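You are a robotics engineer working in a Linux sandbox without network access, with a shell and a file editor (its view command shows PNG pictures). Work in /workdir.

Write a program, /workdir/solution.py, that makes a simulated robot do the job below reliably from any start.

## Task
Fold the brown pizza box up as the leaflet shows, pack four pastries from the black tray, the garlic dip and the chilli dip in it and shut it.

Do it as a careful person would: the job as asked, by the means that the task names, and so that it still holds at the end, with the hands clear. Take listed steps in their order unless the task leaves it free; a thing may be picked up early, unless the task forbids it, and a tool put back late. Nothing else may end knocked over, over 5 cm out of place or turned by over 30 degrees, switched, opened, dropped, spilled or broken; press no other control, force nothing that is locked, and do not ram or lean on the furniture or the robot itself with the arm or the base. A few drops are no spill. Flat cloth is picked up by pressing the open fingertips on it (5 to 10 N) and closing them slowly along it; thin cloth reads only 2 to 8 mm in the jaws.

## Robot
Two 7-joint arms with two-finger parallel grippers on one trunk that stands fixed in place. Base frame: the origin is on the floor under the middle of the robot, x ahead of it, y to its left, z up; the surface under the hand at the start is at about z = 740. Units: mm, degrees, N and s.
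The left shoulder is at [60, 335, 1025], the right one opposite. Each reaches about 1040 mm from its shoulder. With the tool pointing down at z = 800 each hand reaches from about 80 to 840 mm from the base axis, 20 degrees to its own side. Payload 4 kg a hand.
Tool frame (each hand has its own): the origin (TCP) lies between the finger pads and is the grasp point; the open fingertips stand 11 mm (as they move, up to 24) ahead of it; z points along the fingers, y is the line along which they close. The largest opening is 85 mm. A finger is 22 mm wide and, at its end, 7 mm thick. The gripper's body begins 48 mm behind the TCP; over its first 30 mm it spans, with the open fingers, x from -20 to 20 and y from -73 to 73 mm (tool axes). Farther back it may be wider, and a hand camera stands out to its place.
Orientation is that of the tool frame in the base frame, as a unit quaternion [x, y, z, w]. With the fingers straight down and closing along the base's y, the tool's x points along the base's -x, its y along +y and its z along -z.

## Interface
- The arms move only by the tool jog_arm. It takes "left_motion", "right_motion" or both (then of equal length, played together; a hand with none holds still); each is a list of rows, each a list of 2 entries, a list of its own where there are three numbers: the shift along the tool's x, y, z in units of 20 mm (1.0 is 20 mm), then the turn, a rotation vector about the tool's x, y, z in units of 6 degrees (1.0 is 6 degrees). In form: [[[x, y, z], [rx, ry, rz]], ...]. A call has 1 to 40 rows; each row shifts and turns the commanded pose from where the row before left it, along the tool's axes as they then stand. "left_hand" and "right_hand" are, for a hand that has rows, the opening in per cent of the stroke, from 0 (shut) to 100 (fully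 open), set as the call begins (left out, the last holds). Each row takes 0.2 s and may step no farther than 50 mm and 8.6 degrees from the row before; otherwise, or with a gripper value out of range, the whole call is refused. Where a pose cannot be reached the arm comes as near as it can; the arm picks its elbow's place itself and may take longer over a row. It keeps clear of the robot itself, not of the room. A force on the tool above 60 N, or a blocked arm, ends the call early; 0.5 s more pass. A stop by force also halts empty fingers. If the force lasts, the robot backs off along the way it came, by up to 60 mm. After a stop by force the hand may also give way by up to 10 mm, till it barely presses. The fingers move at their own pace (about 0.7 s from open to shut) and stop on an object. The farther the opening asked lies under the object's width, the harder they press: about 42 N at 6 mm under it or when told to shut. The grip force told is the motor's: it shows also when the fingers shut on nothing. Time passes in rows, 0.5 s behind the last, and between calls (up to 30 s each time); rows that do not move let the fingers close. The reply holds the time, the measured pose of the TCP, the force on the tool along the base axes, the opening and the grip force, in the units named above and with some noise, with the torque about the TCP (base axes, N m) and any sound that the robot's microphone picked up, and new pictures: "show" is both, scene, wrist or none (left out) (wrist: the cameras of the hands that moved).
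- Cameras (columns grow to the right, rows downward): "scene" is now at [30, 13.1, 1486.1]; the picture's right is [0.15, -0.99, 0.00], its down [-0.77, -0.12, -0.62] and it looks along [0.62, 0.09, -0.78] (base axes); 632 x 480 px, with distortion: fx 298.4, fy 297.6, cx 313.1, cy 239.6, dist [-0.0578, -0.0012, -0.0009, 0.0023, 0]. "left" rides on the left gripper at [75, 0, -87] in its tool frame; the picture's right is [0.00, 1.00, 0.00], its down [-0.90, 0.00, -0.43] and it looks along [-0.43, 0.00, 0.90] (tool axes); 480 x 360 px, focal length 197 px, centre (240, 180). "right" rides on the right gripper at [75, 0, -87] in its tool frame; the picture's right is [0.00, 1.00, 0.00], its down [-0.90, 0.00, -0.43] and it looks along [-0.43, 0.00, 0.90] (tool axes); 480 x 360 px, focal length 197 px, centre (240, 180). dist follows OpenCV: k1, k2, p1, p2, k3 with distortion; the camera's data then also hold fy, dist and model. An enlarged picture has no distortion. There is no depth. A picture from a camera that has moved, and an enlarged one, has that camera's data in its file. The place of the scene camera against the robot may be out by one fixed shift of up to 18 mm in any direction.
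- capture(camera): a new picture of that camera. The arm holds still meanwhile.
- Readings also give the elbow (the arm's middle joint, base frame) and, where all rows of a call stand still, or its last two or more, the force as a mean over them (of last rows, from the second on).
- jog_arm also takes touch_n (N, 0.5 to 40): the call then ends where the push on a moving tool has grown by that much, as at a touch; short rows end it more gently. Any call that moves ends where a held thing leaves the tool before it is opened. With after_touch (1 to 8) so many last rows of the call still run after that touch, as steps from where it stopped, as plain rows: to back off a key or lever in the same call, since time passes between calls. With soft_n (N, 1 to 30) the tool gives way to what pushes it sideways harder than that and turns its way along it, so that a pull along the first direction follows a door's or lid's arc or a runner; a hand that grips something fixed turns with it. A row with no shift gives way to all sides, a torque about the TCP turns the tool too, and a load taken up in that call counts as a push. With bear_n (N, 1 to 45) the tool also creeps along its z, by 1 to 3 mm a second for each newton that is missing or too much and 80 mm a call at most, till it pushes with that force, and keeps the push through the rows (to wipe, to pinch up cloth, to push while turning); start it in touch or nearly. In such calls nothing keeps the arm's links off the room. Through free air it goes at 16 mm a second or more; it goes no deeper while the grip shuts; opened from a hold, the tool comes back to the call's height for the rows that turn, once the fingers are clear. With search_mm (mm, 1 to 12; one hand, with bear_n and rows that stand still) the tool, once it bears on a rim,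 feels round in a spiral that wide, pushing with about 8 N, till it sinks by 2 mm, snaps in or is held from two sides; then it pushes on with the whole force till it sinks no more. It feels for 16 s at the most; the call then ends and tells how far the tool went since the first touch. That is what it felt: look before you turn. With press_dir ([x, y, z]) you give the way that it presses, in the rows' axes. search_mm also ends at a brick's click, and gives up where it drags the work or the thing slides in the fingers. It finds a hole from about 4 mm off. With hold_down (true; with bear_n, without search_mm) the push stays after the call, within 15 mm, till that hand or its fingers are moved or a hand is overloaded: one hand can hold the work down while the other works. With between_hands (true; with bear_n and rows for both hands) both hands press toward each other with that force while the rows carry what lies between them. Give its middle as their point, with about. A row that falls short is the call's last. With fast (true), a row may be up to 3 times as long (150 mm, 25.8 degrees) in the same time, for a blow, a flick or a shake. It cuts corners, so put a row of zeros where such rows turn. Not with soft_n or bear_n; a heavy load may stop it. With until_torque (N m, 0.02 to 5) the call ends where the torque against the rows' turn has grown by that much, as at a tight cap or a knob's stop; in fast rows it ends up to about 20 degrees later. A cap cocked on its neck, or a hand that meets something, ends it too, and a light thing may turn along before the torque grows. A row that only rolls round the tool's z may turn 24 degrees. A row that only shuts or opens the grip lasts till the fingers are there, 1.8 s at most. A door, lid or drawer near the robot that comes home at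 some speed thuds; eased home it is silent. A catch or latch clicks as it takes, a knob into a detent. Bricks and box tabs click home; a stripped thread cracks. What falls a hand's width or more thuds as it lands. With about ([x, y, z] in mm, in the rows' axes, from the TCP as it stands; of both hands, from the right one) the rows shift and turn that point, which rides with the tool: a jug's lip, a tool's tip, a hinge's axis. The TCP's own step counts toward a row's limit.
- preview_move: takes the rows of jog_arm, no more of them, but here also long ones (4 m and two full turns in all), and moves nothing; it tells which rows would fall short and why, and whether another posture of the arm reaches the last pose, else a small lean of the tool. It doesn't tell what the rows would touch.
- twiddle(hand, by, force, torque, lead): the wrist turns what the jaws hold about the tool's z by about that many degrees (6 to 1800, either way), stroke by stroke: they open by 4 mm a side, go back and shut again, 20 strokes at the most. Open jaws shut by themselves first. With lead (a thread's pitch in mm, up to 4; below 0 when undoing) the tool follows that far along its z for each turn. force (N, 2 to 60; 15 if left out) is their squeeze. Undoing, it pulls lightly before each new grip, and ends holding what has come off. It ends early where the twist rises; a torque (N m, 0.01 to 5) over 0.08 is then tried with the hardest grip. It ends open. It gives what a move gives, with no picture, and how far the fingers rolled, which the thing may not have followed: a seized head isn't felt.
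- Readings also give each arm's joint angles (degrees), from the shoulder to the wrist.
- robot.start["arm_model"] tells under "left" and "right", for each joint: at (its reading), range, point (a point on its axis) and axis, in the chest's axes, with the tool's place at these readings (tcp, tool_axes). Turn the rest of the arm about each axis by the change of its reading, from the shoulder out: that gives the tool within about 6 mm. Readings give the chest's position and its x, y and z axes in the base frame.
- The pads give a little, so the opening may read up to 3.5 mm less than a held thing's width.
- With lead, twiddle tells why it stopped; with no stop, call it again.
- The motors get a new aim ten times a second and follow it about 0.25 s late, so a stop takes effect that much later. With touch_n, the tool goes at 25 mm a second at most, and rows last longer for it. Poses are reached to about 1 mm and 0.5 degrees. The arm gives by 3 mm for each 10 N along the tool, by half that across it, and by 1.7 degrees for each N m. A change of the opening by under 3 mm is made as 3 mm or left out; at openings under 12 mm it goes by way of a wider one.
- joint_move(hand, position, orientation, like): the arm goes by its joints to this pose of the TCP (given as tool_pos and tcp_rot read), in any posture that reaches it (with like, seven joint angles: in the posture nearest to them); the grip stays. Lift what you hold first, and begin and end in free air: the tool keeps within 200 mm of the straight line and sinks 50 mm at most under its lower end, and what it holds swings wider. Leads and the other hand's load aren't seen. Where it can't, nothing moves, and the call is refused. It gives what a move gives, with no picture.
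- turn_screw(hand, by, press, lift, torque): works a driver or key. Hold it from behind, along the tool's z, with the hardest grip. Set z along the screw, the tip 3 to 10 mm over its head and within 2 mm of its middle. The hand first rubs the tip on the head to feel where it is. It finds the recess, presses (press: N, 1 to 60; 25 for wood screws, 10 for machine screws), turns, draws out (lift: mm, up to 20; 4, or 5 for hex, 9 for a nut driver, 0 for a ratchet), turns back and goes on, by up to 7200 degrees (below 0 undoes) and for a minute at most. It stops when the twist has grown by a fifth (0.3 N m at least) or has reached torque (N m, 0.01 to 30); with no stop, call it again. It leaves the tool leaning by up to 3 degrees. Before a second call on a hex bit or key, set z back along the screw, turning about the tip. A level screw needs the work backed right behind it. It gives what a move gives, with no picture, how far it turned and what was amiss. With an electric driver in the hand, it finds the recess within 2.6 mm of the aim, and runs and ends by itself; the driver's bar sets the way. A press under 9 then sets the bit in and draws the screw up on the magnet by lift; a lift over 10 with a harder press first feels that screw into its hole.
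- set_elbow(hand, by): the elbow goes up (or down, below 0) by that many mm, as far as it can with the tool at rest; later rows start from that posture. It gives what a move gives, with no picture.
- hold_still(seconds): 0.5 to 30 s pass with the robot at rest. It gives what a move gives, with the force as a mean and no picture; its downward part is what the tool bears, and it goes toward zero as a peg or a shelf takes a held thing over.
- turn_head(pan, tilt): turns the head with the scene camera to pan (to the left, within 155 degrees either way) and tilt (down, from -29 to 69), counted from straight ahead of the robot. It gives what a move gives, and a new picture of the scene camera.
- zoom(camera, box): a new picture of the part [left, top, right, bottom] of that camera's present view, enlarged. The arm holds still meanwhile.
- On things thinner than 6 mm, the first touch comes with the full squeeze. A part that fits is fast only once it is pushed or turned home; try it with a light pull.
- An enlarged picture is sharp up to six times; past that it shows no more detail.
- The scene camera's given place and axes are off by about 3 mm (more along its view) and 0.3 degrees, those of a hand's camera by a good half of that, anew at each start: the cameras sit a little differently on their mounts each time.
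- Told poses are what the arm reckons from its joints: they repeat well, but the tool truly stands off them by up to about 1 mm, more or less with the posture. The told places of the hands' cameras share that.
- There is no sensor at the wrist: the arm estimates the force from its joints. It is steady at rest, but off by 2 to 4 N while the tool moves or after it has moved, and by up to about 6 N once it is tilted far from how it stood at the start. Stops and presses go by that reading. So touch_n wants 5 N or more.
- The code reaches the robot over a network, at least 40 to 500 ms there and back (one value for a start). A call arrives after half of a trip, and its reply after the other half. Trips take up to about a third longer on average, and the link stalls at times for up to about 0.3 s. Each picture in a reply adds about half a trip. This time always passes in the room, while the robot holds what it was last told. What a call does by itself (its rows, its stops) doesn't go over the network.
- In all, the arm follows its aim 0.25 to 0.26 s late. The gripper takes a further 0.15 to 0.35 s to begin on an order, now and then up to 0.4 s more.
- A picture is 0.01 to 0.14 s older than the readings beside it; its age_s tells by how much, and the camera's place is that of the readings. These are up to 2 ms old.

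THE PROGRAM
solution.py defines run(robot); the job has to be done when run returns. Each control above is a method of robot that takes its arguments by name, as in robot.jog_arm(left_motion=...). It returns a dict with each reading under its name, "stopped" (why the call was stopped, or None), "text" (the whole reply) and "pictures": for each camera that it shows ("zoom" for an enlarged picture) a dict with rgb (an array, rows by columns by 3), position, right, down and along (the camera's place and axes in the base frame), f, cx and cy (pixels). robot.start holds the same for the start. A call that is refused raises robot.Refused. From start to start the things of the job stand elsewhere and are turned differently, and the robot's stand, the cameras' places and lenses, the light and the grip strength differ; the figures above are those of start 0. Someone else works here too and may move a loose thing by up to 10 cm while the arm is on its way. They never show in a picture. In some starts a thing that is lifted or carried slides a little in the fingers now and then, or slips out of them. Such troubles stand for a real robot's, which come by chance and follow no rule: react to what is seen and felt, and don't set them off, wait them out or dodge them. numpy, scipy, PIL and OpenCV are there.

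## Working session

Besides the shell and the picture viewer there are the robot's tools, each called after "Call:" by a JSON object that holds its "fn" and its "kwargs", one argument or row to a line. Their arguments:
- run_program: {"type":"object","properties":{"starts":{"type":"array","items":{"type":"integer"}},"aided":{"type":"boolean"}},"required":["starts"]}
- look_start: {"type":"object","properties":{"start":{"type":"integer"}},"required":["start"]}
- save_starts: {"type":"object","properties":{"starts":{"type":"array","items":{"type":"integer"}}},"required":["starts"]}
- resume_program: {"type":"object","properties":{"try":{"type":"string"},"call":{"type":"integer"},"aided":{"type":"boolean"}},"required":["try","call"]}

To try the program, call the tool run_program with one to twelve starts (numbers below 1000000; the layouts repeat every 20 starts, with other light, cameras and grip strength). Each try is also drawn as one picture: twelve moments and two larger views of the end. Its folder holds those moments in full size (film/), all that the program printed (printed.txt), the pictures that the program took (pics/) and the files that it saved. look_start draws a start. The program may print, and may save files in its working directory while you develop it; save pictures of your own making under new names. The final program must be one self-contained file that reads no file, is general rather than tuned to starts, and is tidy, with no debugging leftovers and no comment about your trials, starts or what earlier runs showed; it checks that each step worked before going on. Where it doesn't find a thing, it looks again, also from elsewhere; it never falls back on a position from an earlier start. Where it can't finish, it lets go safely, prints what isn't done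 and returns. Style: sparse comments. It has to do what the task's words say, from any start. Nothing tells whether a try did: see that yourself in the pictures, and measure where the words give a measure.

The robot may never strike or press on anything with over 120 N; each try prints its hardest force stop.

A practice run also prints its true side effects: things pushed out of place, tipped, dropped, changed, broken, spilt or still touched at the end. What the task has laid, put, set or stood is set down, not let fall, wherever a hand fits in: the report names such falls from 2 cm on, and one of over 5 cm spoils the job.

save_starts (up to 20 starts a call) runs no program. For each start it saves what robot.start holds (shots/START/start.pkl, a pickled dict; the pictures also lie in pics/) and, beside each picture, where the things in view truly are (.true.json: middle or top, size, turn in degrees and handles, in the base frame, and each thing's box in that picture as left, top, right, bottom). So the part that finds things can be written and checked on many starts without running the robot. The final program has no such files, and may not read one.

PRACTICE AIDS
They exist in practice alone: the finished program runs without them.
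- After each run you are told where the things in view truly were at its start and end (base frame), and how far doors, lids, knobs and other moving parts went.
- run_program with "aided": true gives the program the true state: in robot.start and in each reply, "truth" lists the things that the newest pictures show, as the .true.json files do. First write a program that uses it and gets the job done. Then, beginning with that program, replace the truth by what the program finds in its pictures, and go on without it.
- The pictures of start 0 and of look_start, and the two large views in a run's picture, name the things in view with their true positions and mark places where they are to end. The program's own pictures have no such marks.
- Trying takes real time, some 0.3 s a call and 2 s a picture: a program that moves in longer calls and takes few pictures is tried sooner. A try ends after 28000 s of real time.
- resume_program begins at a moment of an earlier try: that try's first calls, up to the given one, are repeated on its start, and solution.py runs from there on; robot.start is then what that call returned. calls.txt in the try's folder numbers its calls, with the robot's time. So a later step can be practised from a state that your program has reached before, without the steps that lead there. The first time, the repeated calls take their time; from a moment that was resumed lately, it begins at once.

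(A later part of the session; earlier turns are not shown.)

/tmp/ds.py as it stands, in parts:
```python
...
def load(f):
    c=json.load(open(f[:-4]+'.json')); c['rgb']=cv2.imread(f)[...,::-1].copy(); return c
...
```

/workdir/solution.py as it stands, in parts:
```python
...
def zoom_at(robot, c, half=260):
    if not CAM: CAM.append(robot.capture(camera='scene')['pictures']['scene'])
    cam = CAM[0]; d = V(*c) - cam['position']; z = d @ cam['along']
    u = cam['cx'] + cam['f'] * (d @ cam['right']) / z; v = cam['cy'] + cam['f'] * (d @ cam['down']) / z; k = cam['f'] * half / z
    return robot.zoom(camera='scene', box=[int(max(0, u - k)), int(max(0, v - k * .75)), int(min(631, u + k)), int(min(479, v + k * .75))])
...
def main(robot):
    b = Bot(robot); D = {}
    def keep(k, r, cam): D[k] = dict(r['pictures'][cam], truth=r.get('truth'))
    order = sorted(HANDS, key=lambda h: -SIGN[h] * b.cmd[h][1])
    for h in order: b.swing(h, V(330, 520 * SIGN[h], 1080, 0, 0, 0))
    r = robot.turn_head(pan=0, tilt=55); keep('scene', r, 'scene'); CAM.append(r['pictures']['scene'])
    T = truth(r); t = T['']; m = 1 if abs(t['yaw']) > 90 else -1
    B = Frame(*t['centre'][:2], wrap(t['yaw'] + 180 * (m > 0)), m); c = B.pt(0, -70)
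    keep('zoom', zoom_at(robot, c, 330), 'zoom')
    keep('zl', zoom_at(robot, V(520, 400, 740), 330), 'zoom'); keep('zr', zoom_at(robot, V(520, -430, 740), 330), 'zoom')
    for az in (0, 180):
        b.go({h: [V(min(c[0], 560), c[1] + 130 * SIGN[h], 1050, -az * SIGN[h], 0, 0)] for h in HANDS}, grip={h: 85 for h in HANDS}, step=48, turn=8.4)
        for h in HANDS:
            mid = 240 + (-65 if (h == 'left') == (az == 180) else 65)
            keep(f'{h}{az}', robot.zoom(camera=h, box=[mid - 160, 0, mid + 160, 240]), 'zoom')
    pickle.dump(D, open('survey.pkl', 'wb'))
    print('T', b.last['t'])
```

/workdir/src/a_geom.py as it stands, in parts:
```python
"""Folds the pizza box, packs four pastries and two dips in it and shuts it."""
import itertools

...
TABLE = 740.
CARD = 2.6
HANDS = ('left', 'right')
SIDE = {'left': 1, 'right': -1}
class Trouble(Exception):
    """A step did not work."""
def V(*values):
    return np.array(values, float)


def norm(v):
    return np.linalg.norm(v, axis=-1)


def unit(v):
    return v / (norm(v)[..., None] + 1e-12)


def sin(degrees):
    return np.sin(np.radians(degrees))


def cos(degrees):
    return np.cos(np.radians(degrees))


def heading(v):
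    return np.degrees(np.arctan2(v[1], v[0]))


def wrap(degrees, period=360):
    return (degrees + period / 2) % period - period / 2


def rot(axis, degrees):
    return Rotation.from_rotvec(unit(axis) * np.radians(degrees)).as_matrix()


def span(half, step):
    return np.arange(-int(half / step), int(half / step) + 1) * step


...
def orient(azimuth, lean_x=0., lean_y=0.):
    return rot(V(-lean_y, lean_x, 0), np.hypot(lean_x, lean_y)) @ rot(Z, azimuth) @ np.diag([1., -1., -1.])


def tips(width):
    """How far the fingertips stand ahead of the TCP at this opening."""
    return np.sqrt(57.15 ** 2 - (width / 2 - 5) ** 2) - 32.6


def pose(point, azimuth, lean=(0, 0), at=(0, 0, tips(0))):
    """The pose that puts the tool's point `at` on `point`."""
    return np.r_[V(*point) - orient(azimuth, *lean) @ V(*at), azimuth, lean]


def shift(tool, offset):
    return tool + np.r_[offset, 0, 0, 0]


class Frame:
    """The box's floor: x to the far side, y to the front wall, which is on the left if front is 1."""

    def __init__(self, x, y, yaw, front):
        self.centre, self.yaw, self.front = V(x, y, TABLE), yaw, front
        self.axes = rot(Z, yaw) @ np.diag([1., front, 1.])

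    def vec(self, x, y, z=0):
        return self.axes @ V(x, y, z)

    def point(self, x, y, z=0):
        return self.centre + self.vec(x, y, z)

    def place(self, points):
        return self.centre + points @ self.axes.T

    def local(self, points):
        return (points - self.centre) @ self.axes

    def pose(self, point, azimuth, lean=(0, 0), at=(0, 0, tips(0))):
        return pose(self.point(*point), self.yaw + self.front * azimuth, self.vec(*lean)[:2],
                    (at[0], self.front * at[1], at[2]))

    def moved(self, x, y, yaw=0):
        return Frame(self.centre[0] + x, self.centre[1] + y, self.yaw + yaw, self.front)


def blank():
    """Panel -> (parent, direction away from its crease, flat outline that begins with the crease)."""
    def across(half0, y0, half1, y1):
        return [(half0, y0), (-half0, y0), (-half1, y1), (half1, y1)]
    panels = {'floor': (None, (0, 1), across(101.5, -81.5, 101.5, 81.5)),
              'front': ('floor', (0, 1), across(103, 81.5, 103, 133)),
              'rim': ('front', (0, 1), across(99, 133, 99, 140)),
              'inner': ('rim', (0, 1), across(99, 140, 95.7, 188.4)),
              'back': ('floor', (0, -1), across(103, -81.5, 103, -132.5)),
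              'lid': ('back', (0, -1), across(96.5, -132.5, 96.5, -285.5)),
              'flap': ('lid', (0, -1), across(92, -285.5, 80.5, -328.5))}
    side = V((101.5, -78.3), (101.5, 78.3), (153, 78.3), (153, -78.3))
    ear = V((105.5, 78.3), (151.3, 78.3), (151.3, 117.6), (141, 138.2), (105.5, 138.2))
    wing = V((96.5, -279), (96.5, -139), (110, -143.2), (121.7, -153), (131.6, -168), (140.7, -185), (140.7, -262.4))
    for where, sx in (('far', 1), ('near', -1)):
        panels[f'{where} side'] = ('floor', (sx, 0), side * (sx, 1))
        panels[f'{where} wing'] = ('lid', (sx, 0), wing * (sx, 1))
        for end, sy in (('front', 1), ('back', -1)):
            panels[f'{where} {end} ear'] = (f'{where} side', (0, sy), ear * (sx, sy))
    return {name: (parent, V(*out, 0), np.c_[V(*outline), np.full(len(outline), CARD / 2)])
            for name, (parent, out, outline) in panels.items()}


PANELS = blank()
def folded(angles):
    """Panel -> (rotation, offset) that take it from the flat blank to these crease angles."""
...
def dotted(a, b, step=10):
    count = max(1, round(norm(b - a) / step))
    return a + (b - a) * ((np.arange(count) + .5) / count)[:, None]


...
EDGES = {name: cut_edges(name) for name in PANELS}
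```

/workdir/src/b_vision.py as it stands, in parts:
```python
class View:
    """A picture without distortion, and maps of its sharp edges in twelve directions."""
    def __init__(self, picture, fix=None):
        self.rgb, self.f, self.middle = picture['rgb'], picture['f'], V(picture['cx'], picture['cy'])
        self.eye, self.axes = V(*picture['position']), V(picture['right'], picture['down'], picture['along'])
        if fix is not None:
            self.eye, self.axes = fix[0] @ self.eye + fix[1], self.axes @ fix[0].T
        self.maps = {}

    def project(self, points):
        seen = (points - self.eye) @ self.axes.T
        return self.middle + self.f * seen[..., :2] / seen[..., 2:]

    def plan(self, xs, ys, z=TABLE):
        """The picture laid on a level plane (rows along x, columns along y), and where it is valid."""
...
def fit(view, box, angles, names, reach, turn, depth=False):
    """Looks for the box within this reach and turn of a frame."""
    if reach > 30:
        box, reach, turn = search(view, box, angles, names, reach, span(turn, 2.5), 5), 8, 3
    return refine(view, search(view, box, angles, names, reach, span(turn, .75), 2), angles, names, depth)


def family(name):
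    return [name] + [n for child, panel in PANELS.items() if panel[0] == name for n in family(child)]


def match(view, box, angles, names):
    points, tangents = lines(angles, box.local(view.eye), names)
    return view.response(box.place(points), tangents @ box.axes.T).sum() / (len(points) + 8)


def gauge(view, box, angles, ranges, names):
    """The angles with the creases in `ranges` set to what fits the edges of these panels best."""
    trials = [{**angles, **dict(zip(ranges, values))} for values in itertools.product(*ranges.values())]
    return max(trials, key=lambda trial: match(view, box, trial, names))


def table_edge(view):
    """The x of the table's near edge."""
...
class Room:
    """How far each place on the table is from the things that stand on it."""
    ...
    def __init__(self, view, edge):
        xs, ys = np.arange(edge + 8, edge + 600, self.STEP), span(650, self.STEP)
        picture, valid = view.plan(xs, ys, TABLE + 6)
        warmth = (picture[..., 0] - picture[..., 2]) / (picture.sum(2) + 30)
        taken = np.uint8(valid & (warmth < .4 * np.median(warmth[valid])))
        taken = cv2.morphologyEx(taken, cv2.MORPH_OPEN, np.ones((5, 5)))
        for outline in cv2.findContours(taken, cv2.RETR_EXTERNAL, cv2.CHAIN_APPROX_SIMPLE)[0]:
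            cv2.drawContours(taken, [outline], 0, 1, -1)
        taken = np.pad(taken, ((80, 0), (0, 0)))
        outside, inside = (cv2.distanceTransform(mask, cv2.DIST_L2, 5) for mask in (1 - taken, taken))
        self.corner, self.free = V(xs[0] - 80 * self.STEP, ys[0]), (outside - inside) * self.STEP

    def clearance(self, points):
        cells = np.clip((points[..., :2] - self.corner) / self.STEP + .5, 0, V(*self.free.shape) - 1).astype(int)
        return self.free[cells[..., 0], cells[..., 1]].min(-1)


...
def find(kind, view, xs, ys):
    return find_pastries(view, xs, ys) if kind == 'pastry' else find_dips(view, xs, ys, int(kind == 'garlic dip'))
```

View /tmp/a.png

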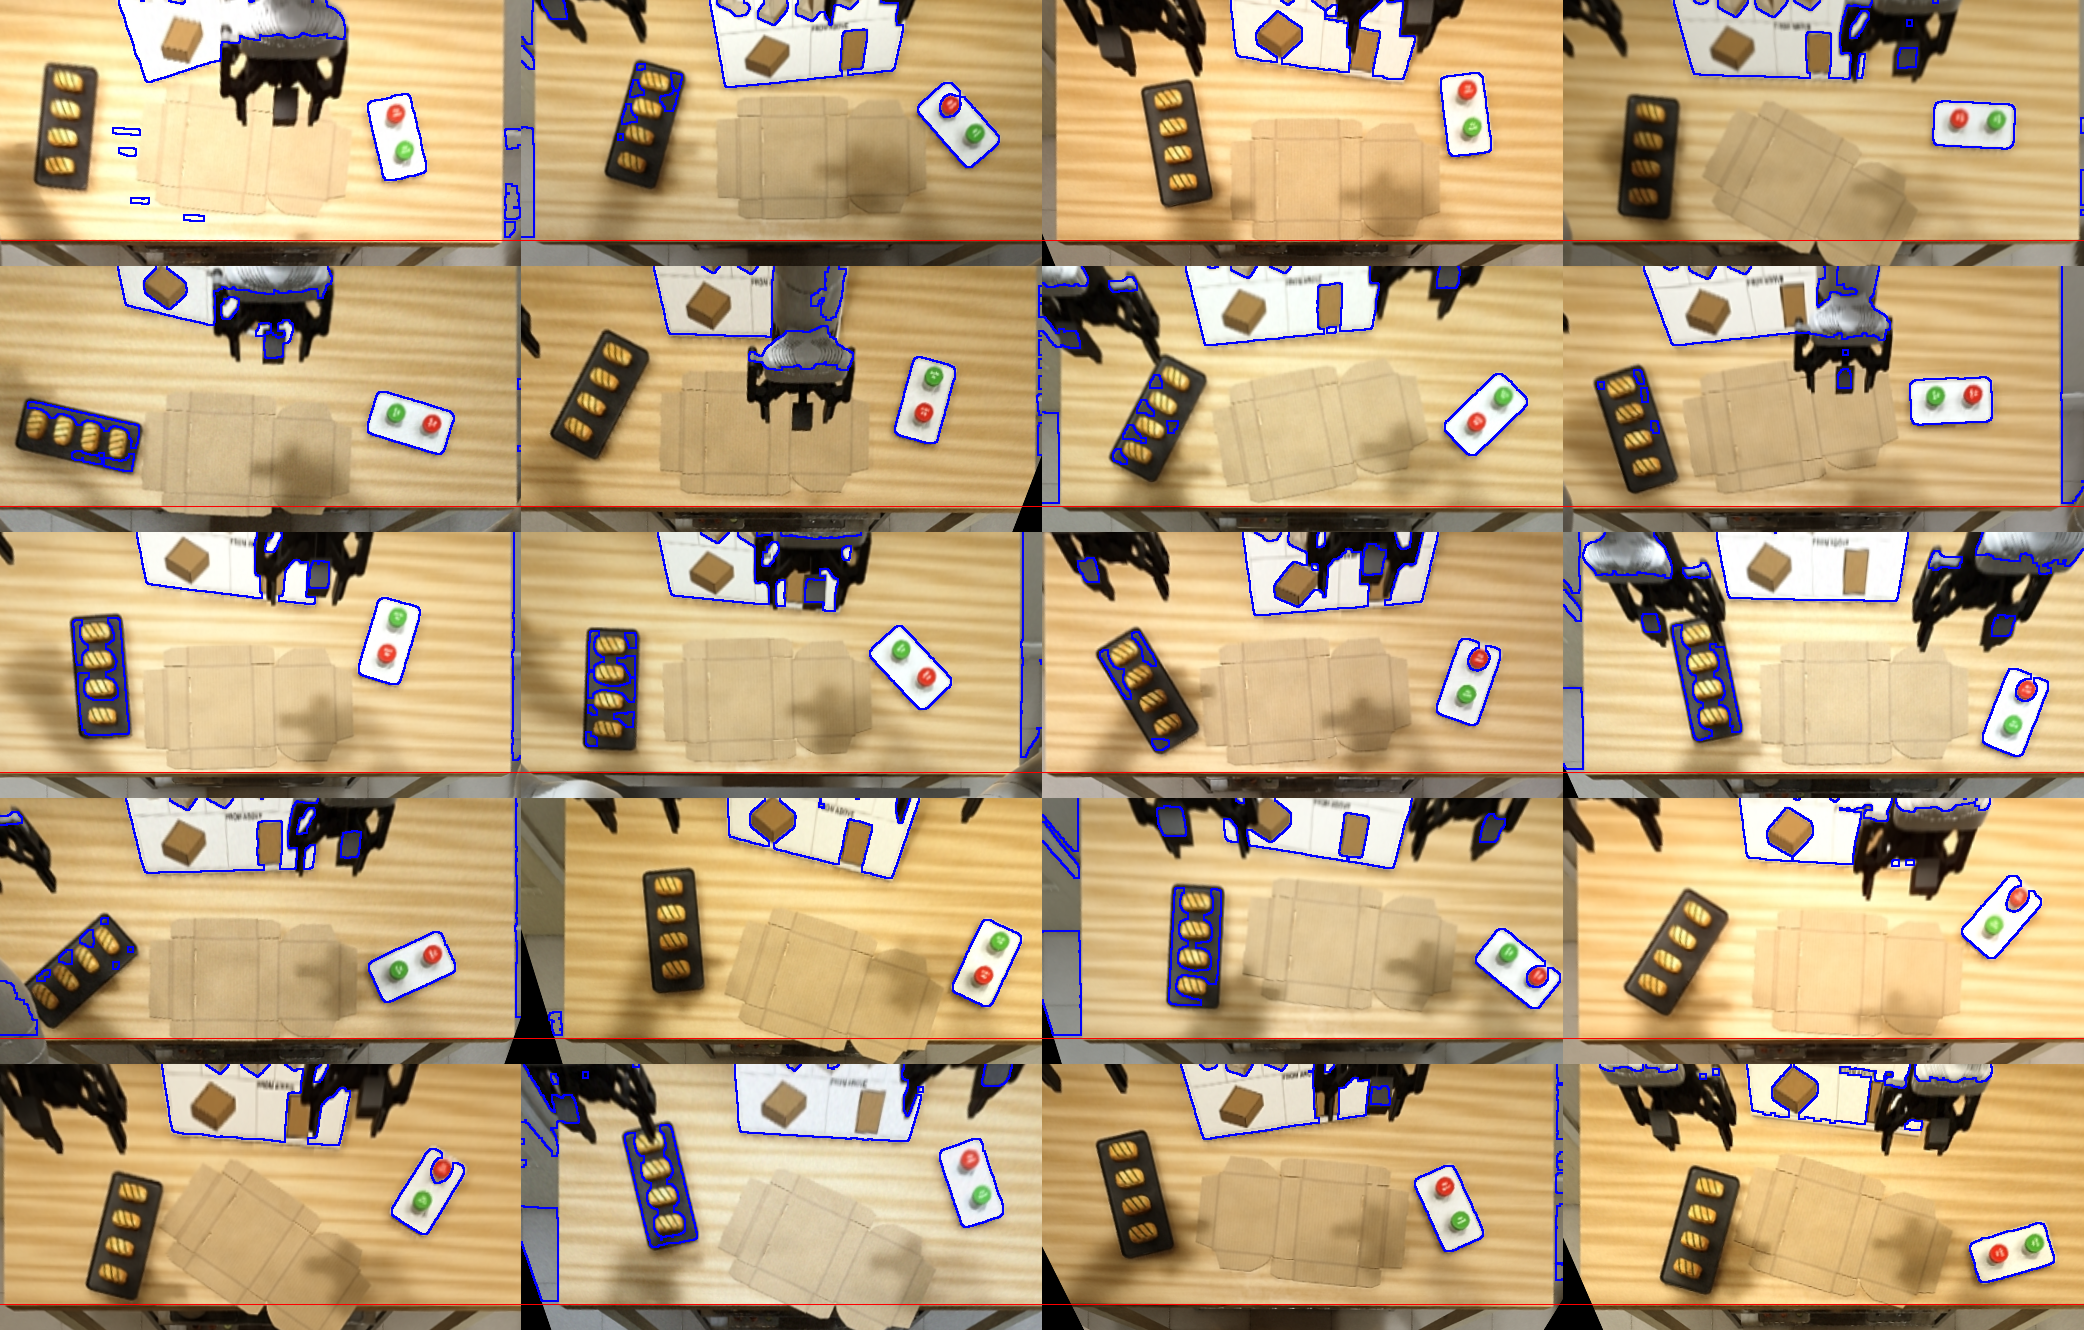

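```bash
cd /workdir && python3 - <<'E'
p='/workdir/src/b_vision.py'; s=open(p).read()
old=s[s.index("        warmth = (picture"):s.index("        taken = np.pad(")]
s=s.replace(old,"""        warmth = cv2.blur(picture[..., 0] - picture[..., 2], (2, 2))
        plain = np.uint8(valid & (warmth < .35 * np.median(warmth[valid])))
        plain, taken = cv2.morphologyEx(plain, cv2.MORPH_OPEN, np.ones((3, 3))), np.zeros_like(plain)
        for outline in cv2.findContours(plain, cv2.RETR_EXTERNAL, cv2.CHAIN_APPROX_SIMPLE)[0]:
            if cv2.contourArea(outline) * self.STEP ** 2 > 4000:
                cv2.fillConvexPoly(taken, cv2.convexHull(outline), 1)
""")
open(p,'w').write(s)
E
cat > src/c_robot.py <<'E'


def wrist_reach(hand, tool):
    return norm(tool[:3] - 309.5 * orient(*tool[3:])[:, 2] - V(60, 335 * SIDE[hand], 1025))


def least_lean(hand, make):
    """The least lean at which the pose make(lean) is within the arm's reach."""
    return next((lean for lean in range(0, 30, 2) if wrist_reach(hand, make(lean)) < 705), 30)


class Chain:
    """An arm's kinematics."""

    def __init__(self, model, chest):
        self.axes, self.points = unit(V(*model['axis'])), V(*model['point']) + chest
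        self.at, self.range = V(*model['at']), V(*model['range'])
        self.tcp, self.tool = V(*model['tcp']) + chest, V(*model['tool_axes']).T

    def forward(self, joints):
        R, t, points, axes = np.eye(3), np.zeros(3), [], []
        for axis, point, angle in zip(self.axes, self.points, joints - self.at):
            points.append(R @ point + t)
            axes.append(R @ axis)
            turn = rot(axis, angle)
            R, t = R @ turn, t + R @ (point - turn @ point)
        tcp = R @ self.tcp + t
        return tcp, R @ self.tool, np.vstack([np.cross(axes, tcp - points).T, np.transpose(axes)])

    def solve(self, tool, joints):
        weights = V(1, 1, 1, 300, 300, 300)
        for _ in range(80):
            tcp, R, J = self.forward(joints)
            J = J * weights[:, None]
            error = np.r_[tool[:3] - tcp, Rotation.from_matrix(orient(*tool[3:]) @ R.T).as_rotvec()] * weights
            change = np.degrees(J.T @ np.linalg.solve(J @ J.T + 25 * np.eye(6), error))
            joints = np.clip(joints + change * 15 / max(15, abs(change).max()), *self.range.T)
            if abs(change).max() < .1:
                break
        return joints


class Arms:
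    """Moves the hands through poses in the base frame."""

    def __init__(self, robot):
        self.robot, self.read, self.clicks = robot, dict(robot.start), 0
        self.chains = {hand: Chain(robot.start['arm_model'][hand], V(*self.read['chest position'])) for hand in HANDS}
        self.aim = {hand: V(0, 0, 0, -35 * SIDE[hand], 0, 0) for hand in HANDS}
        self.taken_at = {}
        for hand in HANDS:
            self.sync(hand)

    def call(self, control, **arguments):
        reply = getattr(self.robot, control)(**arguments)
        self.read.update(reply)
        self.clicks += sum(line.count('click') for line in reply['text'].split('\n') if 'heard' in line)
        return reply

    def measured(self, hand):
        R = Rotation.from_quat(self.read[hand + '_tcp_rot']).as_matrix()
        lean = -unit(R[:2, 2]) * np.degrees(np.arccos(min(1, -R[2, 2])))
        azimuth, near = -heading(orient(0, *lean).T @ R[:, 0]), self.aim[hand][3]
        return np.r_[self.read[hand + '_tool_pos'], near + wrap(azimuth - near), lean]

    def sync(self, hand):
        self.aim[hand] = self.measured(hand)

    def width(self, hand):
        return self.read[hand + '_grip_width']

    def squeeze(self, hand):
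        return self.read[hand + '_finger_force']

    def pressing(self, hand, tool, force):
        """The aim that makes the springy arm push with this force when the tool is held at this pose."""
        chain = self.chains[hand]
        _, R, J = chain.forward(chain.solve(tool, V(*self.read[hand + '_joint angles'])))
        give = J[:3] @ np.diag(V(.82, 1.13, 1.25, .6, 2.1, 2.6, 0) * 1e-6) @ J[:3].T + R @ np.diag([.1, .1, .29]) @ R.T
        return shift(tool, give @ force)

    def swing(self, hand, tool):
        """Goes to the pose by the joints, with the elbow up."""
        side = SIDE[hand]
        bearing = heading(tool[:2] - V(60, 335 * side))
        like = self.chains[hand].solve(tool, V(-bearing * side, 30, 0, 85, 0, 65, (bearing - tool[3]) * side))
        self.call('joint_move', hand=hand, position=tool[:3].tolist(), like=like.tolist(),
                  orientation=Rotation.from_matrix(orient(*tool[3:])).as_quat().tolist())
        self.aim[hand] = tool

    def row(self, hand, tool):
        R, step = orient(*self.aim[hand][3:]), tool[:3] - self.aim[hand][:3]
        self.aim[hand] = tool
        return [(R.T @ step / 20).tolist(), (Rotation.from_matrix(R.T @ orient(*tool[3:])).as_rotvec(True) / 6).tolist()]

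    def go(self, ways, step=46, turn=8.2, widths=None, **options):
        """Takes each hand through its poses, by at most so many mm and degrees a row."""
        hands, count = list(ways), max(map(len, ways.values()))
        marks = np.stack([[self.aim[hand], *way] + [way[-1]] * (count - len(way)) for hand, way in ways.items()], 1)
        path = []
        for a, b in zip(marks, marks[1:]):
            change = b - a
            rows = max(norm(change[:, :3]).max() / step, (abs(change[:, 3]) + norm(change[:, 4:])).max() / turn)
            path += list(np.linspace(a, b, int(rows - 1e-6) + 2)[1:])
        options.update({hand + '_hand': width / .85 for hand, width in (widths or {}).items() if width is not None})
        while path:
            part, path = path[:40], path[40:]
            motions = {hand + '_motion': [self.row(hand, tools[i]) for tools in part] for i, hand in enumerate(hands)}
            reply = self.call('jog_arm', **motions, **options)
            short = 'out of reach' in reply['text'] or any(
                norm(self.measured(hand)[:3] - self.aim[hand][:3]) > 45 for hand in hands)
            if not reply['stopped'] and not short:
                continue
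            for hand in hands:
                self.sync(hand)
            if 'left the tool' not in (reply['stopped'] or '') or any(hand in self.taken_at for hand in hands):
                raise Trouble(reply['stopped'] or 'a pose was out of reach')
            path = part + path
            now = V(*[self.aim[hand] for hand in hands])
            path = path[norm((path - now).reshape(len(path), -1)).argmin():]
            return self.go({hand: [tools[i] for tools in path] for i, hand in enumerate(hands)}, step, turn, **options)

    def move(self, hand, *way, width=None, **options):
        self.go({hand: way}, widths={hand: width}, **options)

    def rise(self, hand, height, **options):
        self.move(hand, shift(self.aim[hand], height * Z), **options)

    def grip(self, hand, width, rows=3):
        self.move(hand, *[self.aim[hand]] * rows, width=width)

    def release(self, hand, width):
        self.taken_at.pop(hand, None)
        self.grip(hand, width)

    def wait(self, seconds):
        self.call('hold_still', seconds=seconds)

    def let_go(self):
        """Sets down what is held and draws both hands up and out."""
        for hand in sorted(HANDS, key=lambda hand: (hand in self.taken_at, -norm(self.aim[hand][4:]))):
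            if hand in self.taken_at:
                level = self.taken_at.pop(hand)
                with contextlib.suppress(Trouble, self.robot.Refused):
                    self.rise(hand, min(0, level - self.aim[hand][2]), touch_n=10)
                with contextlib.suppress(Trouble, self.robot.Refused):
                    self.grip(hand, max(32, self.width(hand) + 8))
            with contextlib.suppress(Trouble, self.robot.Refused):
                if self.aim[hand][2] < TABLE + 150:
                    self.move(hand, shift(self.aim[hand], -45 * orient(*self.aim[hand][3:])[:, 2]), step=10)
                    self.rise(hand, max(0, TABLE + 160 - self.aim[hand][2]))
            self.sync(hand)
E
sed -i 's/^import itertools/import contextlib\nimport itertools/' src/a_geom.py
cat > src/d_job.py <<'E'


ALL = list(PANELS)
OUTLINE = np.vstack([EDGES[name][0] for name in ALL])
# What must be clear of other things while the walls are folded, and while the lid is: card and fingers.
WALLS_ROOM = np.vstack([OUTLINE, dotted(V(-55, 202, 0), V(-25, 202, 0)), dotted(V(165, -130, 0), V(165, 130, 0))])
LID_ROOM = np.vstack([OUTLINE[OUTLINE[:, 1] < -135], dotted(V(-20, -365, 0), V(20, -365, 0)),
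                      dotted(V(-105, 110, 0), V(105, 110, 0)), dotted(V(170, -270, 0), V(170, 90, 0))])
WIDTHS = {'pastry': 36, 'garlic dip': 44, 'chilli dip': 44}
# Kind, x, y and the hand's azimuth in the box.
SLOTS = (('pastry', -54, -32, 0), ('pastry', 50, 28, 90), ('pastry', 0, 28, 90), ('pastry', -50, 28, 90),
         ('garlic dip', 50, -44, 90), ('chilli dip', 2, -44, 0))


class Leaf:
    """A panel that a closed hand pushes round its crease from outside."""

    def __init__(self, box, crease, out, size, height=0):
        self.box, self.crease, self.out, self.size = box, V(*crease, CARD / 2 + height), V(*out, 0), size

    def along(self, angle):
        return self.out * cos(angle) + Z * sin(angle)

    def inward(self, angle):
        return self.box.vec(*self.along(angle + 90))

    def finger(self, angle, azimuth, lean, depth=14):
        """The pose at which the fingers touch the panel at this angle, reaching `depth` past its edge."""
        R = orient(azimuth, *lean)

        def half(direction):
            return 11 * abs(R[:, 0] @ direction) + 7 * abs(R[:, 1] @ direction)
        face = max(angle, heading(-V(R[:, 2] @ self.out, R[2, 2])))
        normal = self.along(face + 90)
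        edge = self.crease + self.size * self.along(angle) - CARD / 2 * self.along(angle + 90) - half(normal) * normal
        if angle < 90:
            depth = min(depth, (edge[2] - half(Z) - 3) / sin(face))
        return self.box.pose(edge - depth * self.along(face), azimuth, lean)


class Job:
    def __init__(self, robot):
        self.arms = Arms(robot)
        self.head = self.fix = self.view = self.box = self.edge = self.room = None
        self.angles, self.overfold, self.packed = {}, {}, []
        self.last_try = False

    @property
    def hands(self):
        """The hand by the front wall and the hand by the lid."""
        return HANDS[::self.box.front]

    def angle(self, name):
        return self.angles.get(name, 0)

    def scene(self, point, half):
        size = V(1, .75) * min(310, self.head.f * half / ((point - self.head.eye) @ self.head.axes[2]))
        middle = np.clip(self.head.project(point), size, V(*self.head.rgb.shape[1::-1]) - size)
        window = np.r_[middle - size, middle + size].astype(int).tolist()
        return View(self.arms.call('zoom', camera='scene', box=window)['pictures']['zoom'], self.fix)

    def park(self):
        for hand in sorted(HANDS, key=lambda hand: -SIDE[hand] * self.arms.aim[hand][1]):
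            self.arms.swing(hand, V(330, 520 * SIDE[hand], 1080, 0, 0, 0))

    def aside(self, height=130):
        """Takes both hands out of the camera's way."""
        ways = {}
        for hand, y in zip(self.hands, (210, -400 if self.angle('inner') else -250)):
            aim = self.arms.aim[hand]
            ways[hand] = [np.r_[self.box.point(0, y, height), aim[3], 0, 10 * SIDE[hand]]]
        self.arms.go(ways)

    def survey(self):
        """Finds the blank, the table's edge and the things round it, and sets the scene camera by the hands' cameras."""
        arms, self.fix = self.arms, None
        self.park()
        self.head = View(arms.call('turn_head', pan=0, tilt=55)['pictures']['scene'])
        for half, reach, turn in ((430, 180, 45), (600, 320, 90)):
            view = self.scene(V(480, -20, TABLE), half)
            seen, score, _ = max((fit(view, Frame(480, 0, 0, front), {}, ALL, reach, turn) for front in (1, -1)),
                                 key=lambda found: found[1])
            if score > .45:
                break
        middle = seen.point(0, -70)
        seen, _, lift = fit(self.scene(middle, 320), seen, {}, ALL, 12, 3, depth=True)
        table, close = self.scene(V(520, 0, TABLE), 760), []
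        for turned in (self.edge_hands(seen)):
            arms.go({hand: [V(min(middle[0], 560), middle[1] + 130 * SIDE[hand], 1050,
                              -180 * SIDE[hand] * (hand == turned), 0, 0)] for hand in HANDS}, widths=dict.fromkeys(HANDS, 85))
            for hand in HANDS:
                left = 15 if (hand == 'left') == (hand == turned) else 145
                view = View(arms.call('zoom', camera=hand, box=[left, 0, left + 320, 240])['pictures']['zoom'])
                found = fit(view, seen, {}, ALL, 30, 1.5)[0]
                close.append(np.r_[found.centre[:2], found.yaw])
        close = np.array(close)
        if norm(close[:, :2] - close[:, :2].mean(0)).max() > 8:
            raise Trouble('the cameras disagree on where the blank lies')
        self.box = Frame(*close.mean(0), seen.front)
        turn = rot(Z, self.box.yaw - seen.yaw)
        self.fix = turn, self.box.centre - turn @ (seen.centre + lift * Z)
        table.correct(self.fix)
        self.edge = table_edge(table)
        self.room = Room(table, self.edge)

    @staticmethod
    def edge_hands(box):
        """The hand that tips the blank over the table's edge, and the hand that folds the far side."""
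        return HANDS[::1 if box.centre[1] < 40 else -1]

    def locate(self, unsure=()):
        """Finds the box again, by the panels whose angles are known; tells how far it has moved."""
        names = [name for name in ALL if not any(name in family(other) for other in unsure)]
        for reach, turn in ((110, 15), (200, 45)):
            self.view = self.scene(self.box.point(0, -70), reach + 200)
            near = fit(self.view, self.box, self.angles, names, 16, 3)
            far = fit(self.view, self.box, self.angles, names, reach, turn)
            box, score, _ = far if far[1] > 1.2 * near[1] else near
            if score > .2:
                moved, self.box = norm(box.centre - self.box.centre) + 2 * abs(box.yaw - self.box.yaw), box
                return moved
        raise Trouble('the box was not found')

    def measure(self, names, **ranges):
        ranges = {name.replace('_', ' '): values for name, values in ranges.items()}
        self.angles = gauge(self.view, self.box, self.angles, ranges, names)

    def measure_side(self, side):
        ears, low = family(side)[1:], gauge(self.view, self.box, self.angles, {side: np.arange(0, 46, 2.)}, family(side))
        high = gauge(self.view, self.box, self.angles, {side: np.arange(56, 116.)}, [side])
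        for ear in ears:
            high = gauge(self.view, self.box, high, {ear: np.arange(-60, 120, 3.)}, [ear])
        self.angles = max(low, high, key=lambda angles: match(self.view, self.box, angles, family(side)))

    def demand(self, name, wanted, needed):
        """Checks a crease; one that sprang back too far is folded further the next time."""
        angle = self.angle(name)
        if angle < (needed if self.last_try else wanted):
            if angle > needed - 20:
                self.overfold[name] = min(14, self.overfold.get(name, 0) + (wanted + 3 - angle) / .6)
            raise Trouble(f'the {name} stands at {angle:.0f} degrees')

    def above(self, hand, make, height, width, unsure=()):
        """Hovers over the pose make(box) until the box is seen to lie still, and gives that pose."""
        for _ in range(3):
            self.arms.move(hand, shift(make(self.box), height * Z), width=width)
            if self.locate(unsure) < 8:
                return make(self.box)
        raise Trouble('the box keeps moving')

    def hold(self, hand, spot, azimuth, lean, force=28, width=85, box=None):
        """Presses the card on the table with open fingers."""
        def make(frame):
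            return frame.pose((*spot, CARD), azimuth, lean, (0, 0, tips(width)))
        if box:
            self.arms.move(hand, shift(make(box), 90 * Z), width=width)
        tool = make(box) if box else self.above(hand, make, 90, width)
        self.arms.move(hand, shift(tool, 8 * Z))
        self.arms.move(hand, self.arms.pressing(hand, tool, -force * Z), step=5)
        return tool

    def unhold(self, hand, tool, height=100):
        self.arms.move(hand, *[shift(tool, z * Z) for z in (0, 5, 20, height)])

    def pinch(self, hand, make, opening, least, most):
        tool = self.above(hand, make, 70, opening)
        self.arms.move(hand, tool, step=25)
        self.arms.grip(hand, 0, 4)
        self.arms.taken_at[hand] = tool[2]
        if not least < self.arms.width(hand) < most:
            raise Trouble('the wall is not between the fingers')

    def push_over(self, hand, leaf, azimuth, lean, start, end, forces, seconds, back):
        """Folds a panel well past where it is to stay, lets the crease set and eases off."""
        arms = self.arms
        arms.move(hand, *[arms.pressing(hand, leaf.finger(angle, azimuth, lean),
                                        np.interp(angle, (start, 130, max(end, 131)), forces) * leaf.inward(angle))
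                          for angle in np.linspace(start, end, 16)], step=10)
        arms.wait(seconds)
        way = [leaf.finger(angle, azimuth, lean) for angle in np.linspace(end - 10, back, 7)]
        arms.move(hand, *way, shift(way[-1], 20 * Z), shift(way[-1], 80 * Z), step=30)

    def bend(self, hand, name, leaf, azimuth, lean, end, forces, seconds, back):
        """Comes down outside a panel that already stands up a little, and folds it."""
        start = max(20, self.angle(name) - 15)
        outside = shift(leaf.finger(start, azimuth, lean), 12 * leaf.box.vec(*leaf.out))
        self.arms.move(hand, shift(outside, 75 * Z), outside, width=0)
        self.push_over(hand, leaf, azimuth, lean, start, end + self.overfold.get(name, 0), forces, seconds, back)

    def free_place(self, start, outline, xs, yaw=0):
        """The frame with the most room for this outline that the box can slide to."""
        def worth(frame):
            between = start.moved(*(frame.centre - start.centre)[:2] / 2, (frame.yaw - start.yaw) / 2)
            return (min(20, self.room.clearance(frame.place(outline))) - .03 * abs(frame.centre[1] - start.centre[1])
                    + .5 * min(5, self.room.clearance(between.place(outline))) - .04 * abs(frame.centre[0] - 480))
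        return max((Frame(x, start.centre[1] + y, yaw, start.front) for x in xs for y in span(130, 4)), key=worth)

    def work_place(self, outline):
        return self.free_place(self.box, outline, self.edge + 152 + np.arange(0, 160, 6))

    def slide_to_edge(self):
        """Drags the flat blank until its near side overhangs the table."""
        arms, hand, x = self.arms, self.edge_hands(self.box)[0], max(self.edge + 38, 267)

        def spot(frame):
            return frame.pose((25, -50, CARD), 0, at=(0, 0, tips(85)))
        for _ in range(7):
            tool, way = self.above(hand, spot, 25, 85), [self.box]
            for share in (.35, .7, 1):
                way.append(self.free_place(way[-1], OUTLINE, [x + (1 - share) * (self.box.centre[0] - x)],
                                           (1 - share) * self.box.yaw))
            off = way[-1].centre - self.box.centre
            if abs(off[0]) < 6 and abs(off[1]) < 14 and abs(self.box.yaw) < 2:
                return arms.rise(hand, 60)
            way = [tool + 1.12 * (spot(frame) - tool) for frame in way[1:]]
            arms.move(hand, shift(tool, 6 * Z), shift(tool, 2 * Z), arms.pressing(hand, tool, -9 * Z), step=6)
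            arms.move(hand, *[arms.pressing(hand, mark, -9 * Z + 3 * unit(off)) for mark in way], step=9, turn=2.5)
            arms.move(hand, shift(way[-1], 3 * Z), shift(way[-1], 25 * Z), step=8)
            self.box = self.box.moved(*(.9 * off[:2]), -.9 * self.box.yaw)
        raise Trouble("the blank does not slide to the table's edge")

    def far_side(self):
        arms, flat = self.arms, self.angle('far side') < 12
        if flat:
            self.slide_to_edge()
        holder, folder = self.edge_hands(self.box)

        def frame():
            return Frame(*self.box.centre[:2], self.box.yaw, SIDE[holder])

        def side():
            return Leaf(frame(), (101.5, -30), (1, 0), 51)
        lean = 26, -least_lean(folder, lambda k: shift(side().finger(35, 180, (26, -k)), 30 * X))
        if flat:
            # Pressing the overhang lifts the far side, so that a finger fits under it.
            nail = frame().pose((self.edge - self.box.centre[0] - 45, 20, CARD), 0, (15, 12), (11, 0, tips(0)))
            under = side().finger(35, 180, lean, 22)
            arms.go({holder: [shift(nail, 70 * Z), shift(nail, 6 * Z)], folder: [shift(under, V(22, 0, 90))]},
                    widths=dict.fromkeys(HANDS, 0))
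            arms.move(holder, shift(nail, -11 * Z), step=2.5)
            arms.move(folder, shift(under, 22 * X))
            arms.move(folder, under, step=6)
            arms.move(holder, shift(nail, 8 * Z), step=3)
            held = frame().pose((35, 0, CARD), -180, (-6, 0), (0, 0, tips(85)))
            arms.rise(holder, 70)
            arms.move(holder, shift(held, 90 * Z), shift(held, 34 * Z), width=85)
            arms.go({holder: [arms.pressing(holder, held, -30 * Z)],
                     folder: [arms.pressing(folder, side().finger(35, 180, lean, 18), 7 * side().inward(50))]}, step=4)
            self.locate(['far side'])
            self.push_over(folder, side(), 180, lean, 40, 154, (6, 6, 24), 8, 75)
        else:
            held = self.hold(holder, (35, 0), -180, (-6, 0), 30, box=frame())
            self.bend(folder, 'far side', side(), 180, lean, 154, (3, 6, 24), 8, 75)
        self.unhold(holder, held)
        self.aside()
        self.locate(['far side'])
        self.measure_side('far side')
        self.demand('far side', 85, 76)

    def lift_near_side(self):
        """Carries the blank back onto the table by its far side, and tilts it while the near side is held flat."""
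        arms, (front, back) = self.arms, self.hands

        def jaws(box, tilt=0, lean=0, height=0):
            corner = V(-101.5 + 203 * cos(tilt), 40, 203 * sin(tilt) + height)
            return box.pose(corner + 22 * V(sin(lean), 0, cos(lean)), 90, (lean, 18))
        goal = self.work_place(WALLS_ROOM)
        arms.go({front: [shift(jaws(self.box), 90 * Z)], back: [goal.pose((-60, -200, 140), 180, (0, -10))]},
                widths={front: 50, back: 85})
        self.pinch(front, lambda box: shift(jaws(box), 2 * X), 50, 1, 8)
        arms.move(front, jaws(self.box, height=2), jaws(goal, height=2), jaws(goal), step=12, turn=3)
        self.box = goal
        self.locate()
        box, slip = self.box, jaws(goal) - jaws(self.box)
        held = self.hold(back, (-122, -35), 180, (0, -2), 25, box=box)
        arc = [jaws(box, tilt, -.35 * tilt) + slip for tilt in np.linspace(0, 46, 9)]
        arms.move(front, *arc[1:], step=14)
        arms.wait(6)
        arms.move(back, shift(held, 0 * Z), shift(held, 5 * Z), shift(held, 60 * Z), shift(held, box.vec(-10, -40, 110)))
        arms.move(front, *arc[-2::-1], step=14)
        arms.release(front, 50)
        arms.rise(front, 80)
        self.angles['near side'] = 24

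    def near_side(self):
        front, back = self.hands
        if self.angle('near side') < 14:
            self.lift_near_side()
        self.arms.go({front: [self.box.pose((15, 25, 110), 0, (3, 2))], back: [self.box.pose((-150, -120, 110), 0, (-12, -15))]})
        held = self.hold(front, (15, 25), 0, (3, 2))
        self.bend(back, 'near side', Leaf(self.box, (-101.5, -45), (-1, 0), 51), 0, (-12, -15), 152, (1, 5, 24), 8, 75)
        self.unhold(front, held)
        self.aside()
        self.locate(['near side'])
        self.measure_side('near side')
        self.demand('near side', 85, 76)

    def fold_ear(self, hand, name, sx, sy, end):
        def finger(angle, lean=0):
            along, ahead = V(-sx * sin(angle), sy * cos(angle), 0), V(-sx * cos(angle), -sy * sin(angle), 0)
            half = 11 * abs(ahead[0]) + 8 * abs(ahead[1])
            return self.box.pose(V(104 * sx, 79 * sy, 22) + 35 * along - (half + CARD / 2) * ahead, 0, (-lean, 3 * sy))
        start, end = min(self.angle(name), 70) - 32, end + self.overfold.get(name, 0)
        lean = least_lean(hand, lambda k: shift(finger(start, k), 60 * Z))
        self.arms.move(hand, shift(finger(start, lean), 55 * Z), finger(start, lean), width=0)
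        self.arms.move(hand, *[finger(angle, lean) for angle in np.linspace(start + 12, end, 15)], step=12)
        self.arms.wait(4)
        way = [finger(angle, lean) for angle in np.linspace(end - 15, 50, 6)]
        self.arms.move(hand, *way, shift(way[-1], 20 * Z), shift(way[-1], 55 * Z), step=30)

    def ears(self):
        # The front ears stay short of square, so that the front wall guides them in.
        ends = (('front', 1, 124, 58), ('back', -1, 150, 70))
        for (end, sy, reach, wanted), (folder, holder) in zip(ends, (self.hands, self.hands[::-1])):
            todo = [(f'{where} {end} ear', sx) for where, sx in (('far', 1), ('near', -1))
                    if self.angle(f'{where} {end} ear') < wanted]
            if todo:
                self.arms.go({folder: [self.box.pose((40, 130 * sy, 100), 0, (0, 8 * sy))],
                              holder: [self.box.pose((0, -140 * sy, 100), 90, (0, -8 * sy))]}, widths={folder: 0, holder: 85})
                held = self.hold(holder, (0, -140 * sy), 90, (0, -8 * sy), 20, box=self.box if sy < 0 else None)
                for name, sx in todo:
                    self.fold_ear(folder, name, sx, sy, reach)
                self.unhold(holder, held)
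        self.aside()
        self.locate([name for name in ALL if 'ear' in name.split()])
        for side in ('far side', 'near side'):
            self.measure_side(side)
        for (end, _, _, wanted), where in itertools.product(ends, ('far', 'near')):
            self.demand(f'{where} {end} ear', wanted, 45)

    def front_wall(self):
        """Raises the front wall and rolls its rim and inner wall over the ears."""
        arms, (front, back) = self.arms, self.hands

        def chain():
            return Leaf(self.box, (-40, 81.5), (0, 1), 107)

        def wall(box):
            return box.pose((-102, 10, 24), -90, (0, -12))

        def jaws(y, z, lean=0):
            return self.box.pose((0, y, z), 0, (0, lean), (0, 22.5, tips(38)))
        arms.go({front: [shift(chain().finger(13, -90, (0, 48), 22), self.box.vec(0, 25, 100))],
                 back: [shift(wall(self.box), 90 * Z)]}, widths={front: 0, back: 55})
        self.pinch(back, wall, 55, 1, 8)
        under = chain().finger(13, -90, (0, 48), 22)
        arms.move(back, shift(wall(self.box), self.box.vec(6, 0, 56)), step=12)
        arms.move(front, shift(under, self.box.vec(0, 22, 100)), shift(under, self.box.vec(0, 22, 12)))
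        arms.move(front, shift(under, self.box.vec(0, 4, 7)), under, step=8)
        arms.move(back, shift(wall(self.box), self.box.vec(2, 0, 12)), step=8)
        arms.release(back, 45)
        arms.rise(back, 70)
        held = self.hold(back, (0, -28), -90, (0, -12), 30, box=self.box)
        self.locate(['front'])
        arms.move(front, *[arms.pressing(front, chain().finger(angle, np.interp(angle, (30, 80), (-90, 0)),
                                                               (0, np.interp(angle, (15, 88), (48, 12)))), 3 * chain().inward(angle))
                           for angle in np.linspace(15, 88, 10)], step=12)
        arms.move(front, jaws(108, 95, 8))
        arms.grip(front, 38)
        arms.move(front, jaws(88, 95, 8), step=8)
        roll = ((70, 93, 6, -5, -2), (54, 83, 3, -4, -4), (45, 68, 0, -1, -6), (43, 54, 0, 0, -8), (43, 38, 0, 3, -7),
                (43, 14, 0, 5, -4), (43, 8, 0, 5, -2))
        arms.move(front, *[arms.pressing(front, jaws(y, z, lean), self.box.vec(0, fy, fz)) for y, z, lean, fy, fz in roll], step=5)
        self.unhold(back, held)
        arms.clicks = 0
        for _ in range(5):
            arms.grip(front, 0, 6)
            width = arms.width(front)
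            if width < 14:
                break
            arms.grip(front, width + 4)
        arms.grip(front, 45)
        arms.rise(front, 80, step=25)
        if not 5 < width < 14:
            raise Trouble('the inner wall does not close')
        self.angles.update({'front': 90, 'rim': 88, 'inner': 92, 'far side': 90, 'near side': 90,
                            'far front ear': 90, 'near front ear': 90})

    def lock_front(self):
        """Presses the rim until the inner wall's tabs click into the floor."""
        arms, (front, back) = self.arms, self.hands
        arms.go({front: [self.box.pose((-50, 90, 100), 0)], back: [self.box.pose((0, -240, 130), 0, (0, -4))]}, widths={front: 0})
        self.locate(['rim'])
        for x in (-50, 50):
            tool = self.box.pose((x, 78, 53), 0)
            arms.move(front, shift(tool, 25 * Z), shift(tool, 5 * Z))
            arms.move(front, arms.pressing(front, tool, -22 * Z), step=3)
            arms.move(front, shift(tool, 25 * Z), step=10)
        arms.rise(front, 30)
        if not arms.clicks and not self.last_try:
            raise Trouble('the tabs have not clicked')

    def front_jaws(self, box, roll=0, pitch=0, height=0):
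        """The pinch on the front wall, with the box rolled onto a side edge or pitched onto its front edge."""
        edge = V(102.8 * np.sign(roll), 0, 0)
        point = edge + rot(Y, roll) @ (V(0, 78, 16) - edge)
        return box.pose(V(0, 83, height) + rot(X, -pitch) @ (point - V(0, 83, 0)), 0, (.6 * roll, pitch))

    def lid_flaps(self):
        """Creases the lid's two wings and its flap."""
        arms, (front, back) = self.arms, self.hands
        wings = [(name, sx) for name, sx in (('far wing', 1), ('near wing', -1)) if self.angle(name) < 88]
        flat_wings, flat_flap = [wing for wing in wings if self.angle(wing[0]) < 9], self.angle('flap') < 14
        flap_lean = (0, -42)

        def flap():
            return Leaf(self.box, (0, -286), (0, -1), 42)
        if flat_wings or flat_flap:
            self.pinch(front, self.front_jaws, 40, 5, 14)
            goal = self.work_place(LID_ROOM)
            arms.move(front, self.front_jaws(self.box, height=1), self.front_jaws(goal, height=1), self.front_jaws(goal), step=12, turn=3)
            self.box = goal
            self.locate()
            slip = self.front_jaws(goal) - self.front_jaws(self.box)
            for name, sx in flat_wings:
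                held = self.hold(back, (119 * sx, -232), 90 - 90 * sx, (0, -4), 22, 45, self.box)
                arc = [self.front_jaws(self.box, roll * sx) + slip for roll in np.linspace(0, 48, 7)]
                arms.move(front, *arc[1:], step=12)
                arms.wait(5)
                arms.move(back, held, shift(held, 5 * Z), shift(held, 50 * Z), shift(held, self.box.vec(20 * sx, -30, 130)))
                arms.move(front, *arc[-2::-1], step=12)
                self.angles[name] = 13
            if flat_flap:
                arms.move(back, shift(flap().finger(32, 90, flap_lean, 20), self.box.vec(0, -25, 110)), width=0)
                self.locate()
                under = flap().finger(32, 90, flap_lean, 20)
                arms.move(front, self.front_jaws(goal, pitch=7), step=5, turn=2)
                arms.move(back, shift(under, self.box.vec(0, -22, 3)))
                arms.move(back, under, step=8)
                arms.move(front, self.front_jaws(goal, pitch=3), step=5, turn=2)
            arms.release(front, 40)
            arms.rise(front, 90)
        held = self.hold(front, (0, -172), 90, (0, 10), 34, box=self.box)
        self.locate(['flap'])
        # The flap is left springy: pressing on the front wall, it keeps the lid shut.
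        if flat_flap:
            self.push_over(back, flap(), 90, flap_lean, 35, 102, (7, 9, 10), 1, 40)
        elif self.angle('flap') < 46:
            self.bend(back, 'flap', flap(), 90, flap_lean, 102, (7, 9, 10), 1, 40)
        for name, sx in wings:
            self.bend(back, name, Leaf(self.box, (97 * sx, -245), (sx, 0), 42), 90 + 90 * sx, (12 * sx, -22), 158, (1, 8, 9), 8, 60)
        self.unhold(front, held)
        self.aside()
        self.locate(['flap', 'far wing', 'near wing'])
        for name in ('flap', 'far wing', 'near wing'):
            self.angles = gauge(self.view, self.box, self.angles, {name: np.arange(0, 112.)}, [name])
        for name, wanted, needed in (('far wing', 88, 78), ('near wing', 88, 78), ('flap', 46, 35)):
            self.demand(name, wanted, needed)

    def back_wall(self):
        """Raises the back wall with the lid."""
        arms, (front, back), lean = self.arms, self.hands, (0, -42)
        arms.go({front: [shift(self.front_jaws(self.box), 90 * Z)], back: [self.box.pose((0, -340, 120), 90, lean)]},
                widths={front: 40, back: 0})
        self.pinch(front, self.front_jaws, 40, 5, 14)
        box = self.box
        chain, lid = Leaf(box, (0, -81.5), (0, -1), 204), Leaf(box, (0, -81.5), (0, -1), 153, 51)
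        under = chain.finger(8, 90, lean, 22)
        arms.move(front, self.front_jaws(box, pitch=8), step=5, turn=2)
        arms.move(back, shift(under, box.vec(0, -25, 3)))
        arms.move(back, under, step=8)
        arms.move(front, arms.pressing(front, self.front_jaws(box), -5 * Z), step=5, turn=2)
        way = [chain.finger(angle, np.interp(angle, (30, 80), (90, 0)), (0, np.interp(angle, (10, 90), (-42, -35))), 20)
               for angle in np.linspace(10, 90, 14)]
        way += [lid.finger(angle, 0, (0, -35), 25) for angle in np.linspace(96, 114, 4)]
        arms.move(back, *way, step=16)
        arms.wait(4)
        arms.move(back, *way[:4:-1], shift(way[5], box.vec(0, -40, 60)), step=25)
        arms.release(front, 40)
        arms.rise(front, 70)
        self.angles.update({'back': 45, 'lid': 8})
        self.aside(150)
        self.locate(['back'])
        self.measure(family('back'), back=np.arange(0, 80, 1.5), lid=np.arange(0, 20, 4))
        self.demand('back', 25, 15)

    def outside(self, kind, view, xs, ys):
        """The things of this kind in the picture that are not packed yet."""
        return [thing for thing in find(kind, view, xs, ys) if thing[0] > self.edge
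                and all(norm(thing[:2] - self.box.point(*slot[1:3])[:2]) > 20 for slot in self.packed)]

    def seek(self, kind):
        """Looks for the next thing on its usual side, then on the other, then with the arms out of the way."""
        usual = 1 if kind == 'pastry' else -1
        for look, side in enumerate((usual, -usual, usual, -usual)):
            if look == 2:
                self.park()
            middle = V(self.edge + 250, 340 * side, TABLE)
            things = self.outside(kind, self.scene(middle, 370), middle[0] + span(270, 1.5), middle[1] + span(370, 1.5))
            if things:
                return min(things, key=lambda thing: norm(thing[:2] - self.box.centre[:2]))
        raise Trouble(f'no {kind} was found')

    def wrist_view(self, hand):
        return View(self.arms.read['pictures'][hand])

    def take(self, hand, kind, thing, azimuth):
        """Grips a thing lightly, and gives where it lay and the pose of the grip."""
        arms, width = self.arms, WIDTHS[kind]

        def jaws(lean):
            turn = wrap(thing[2] - azimuth, 180) if kind == 'pastry' else 0
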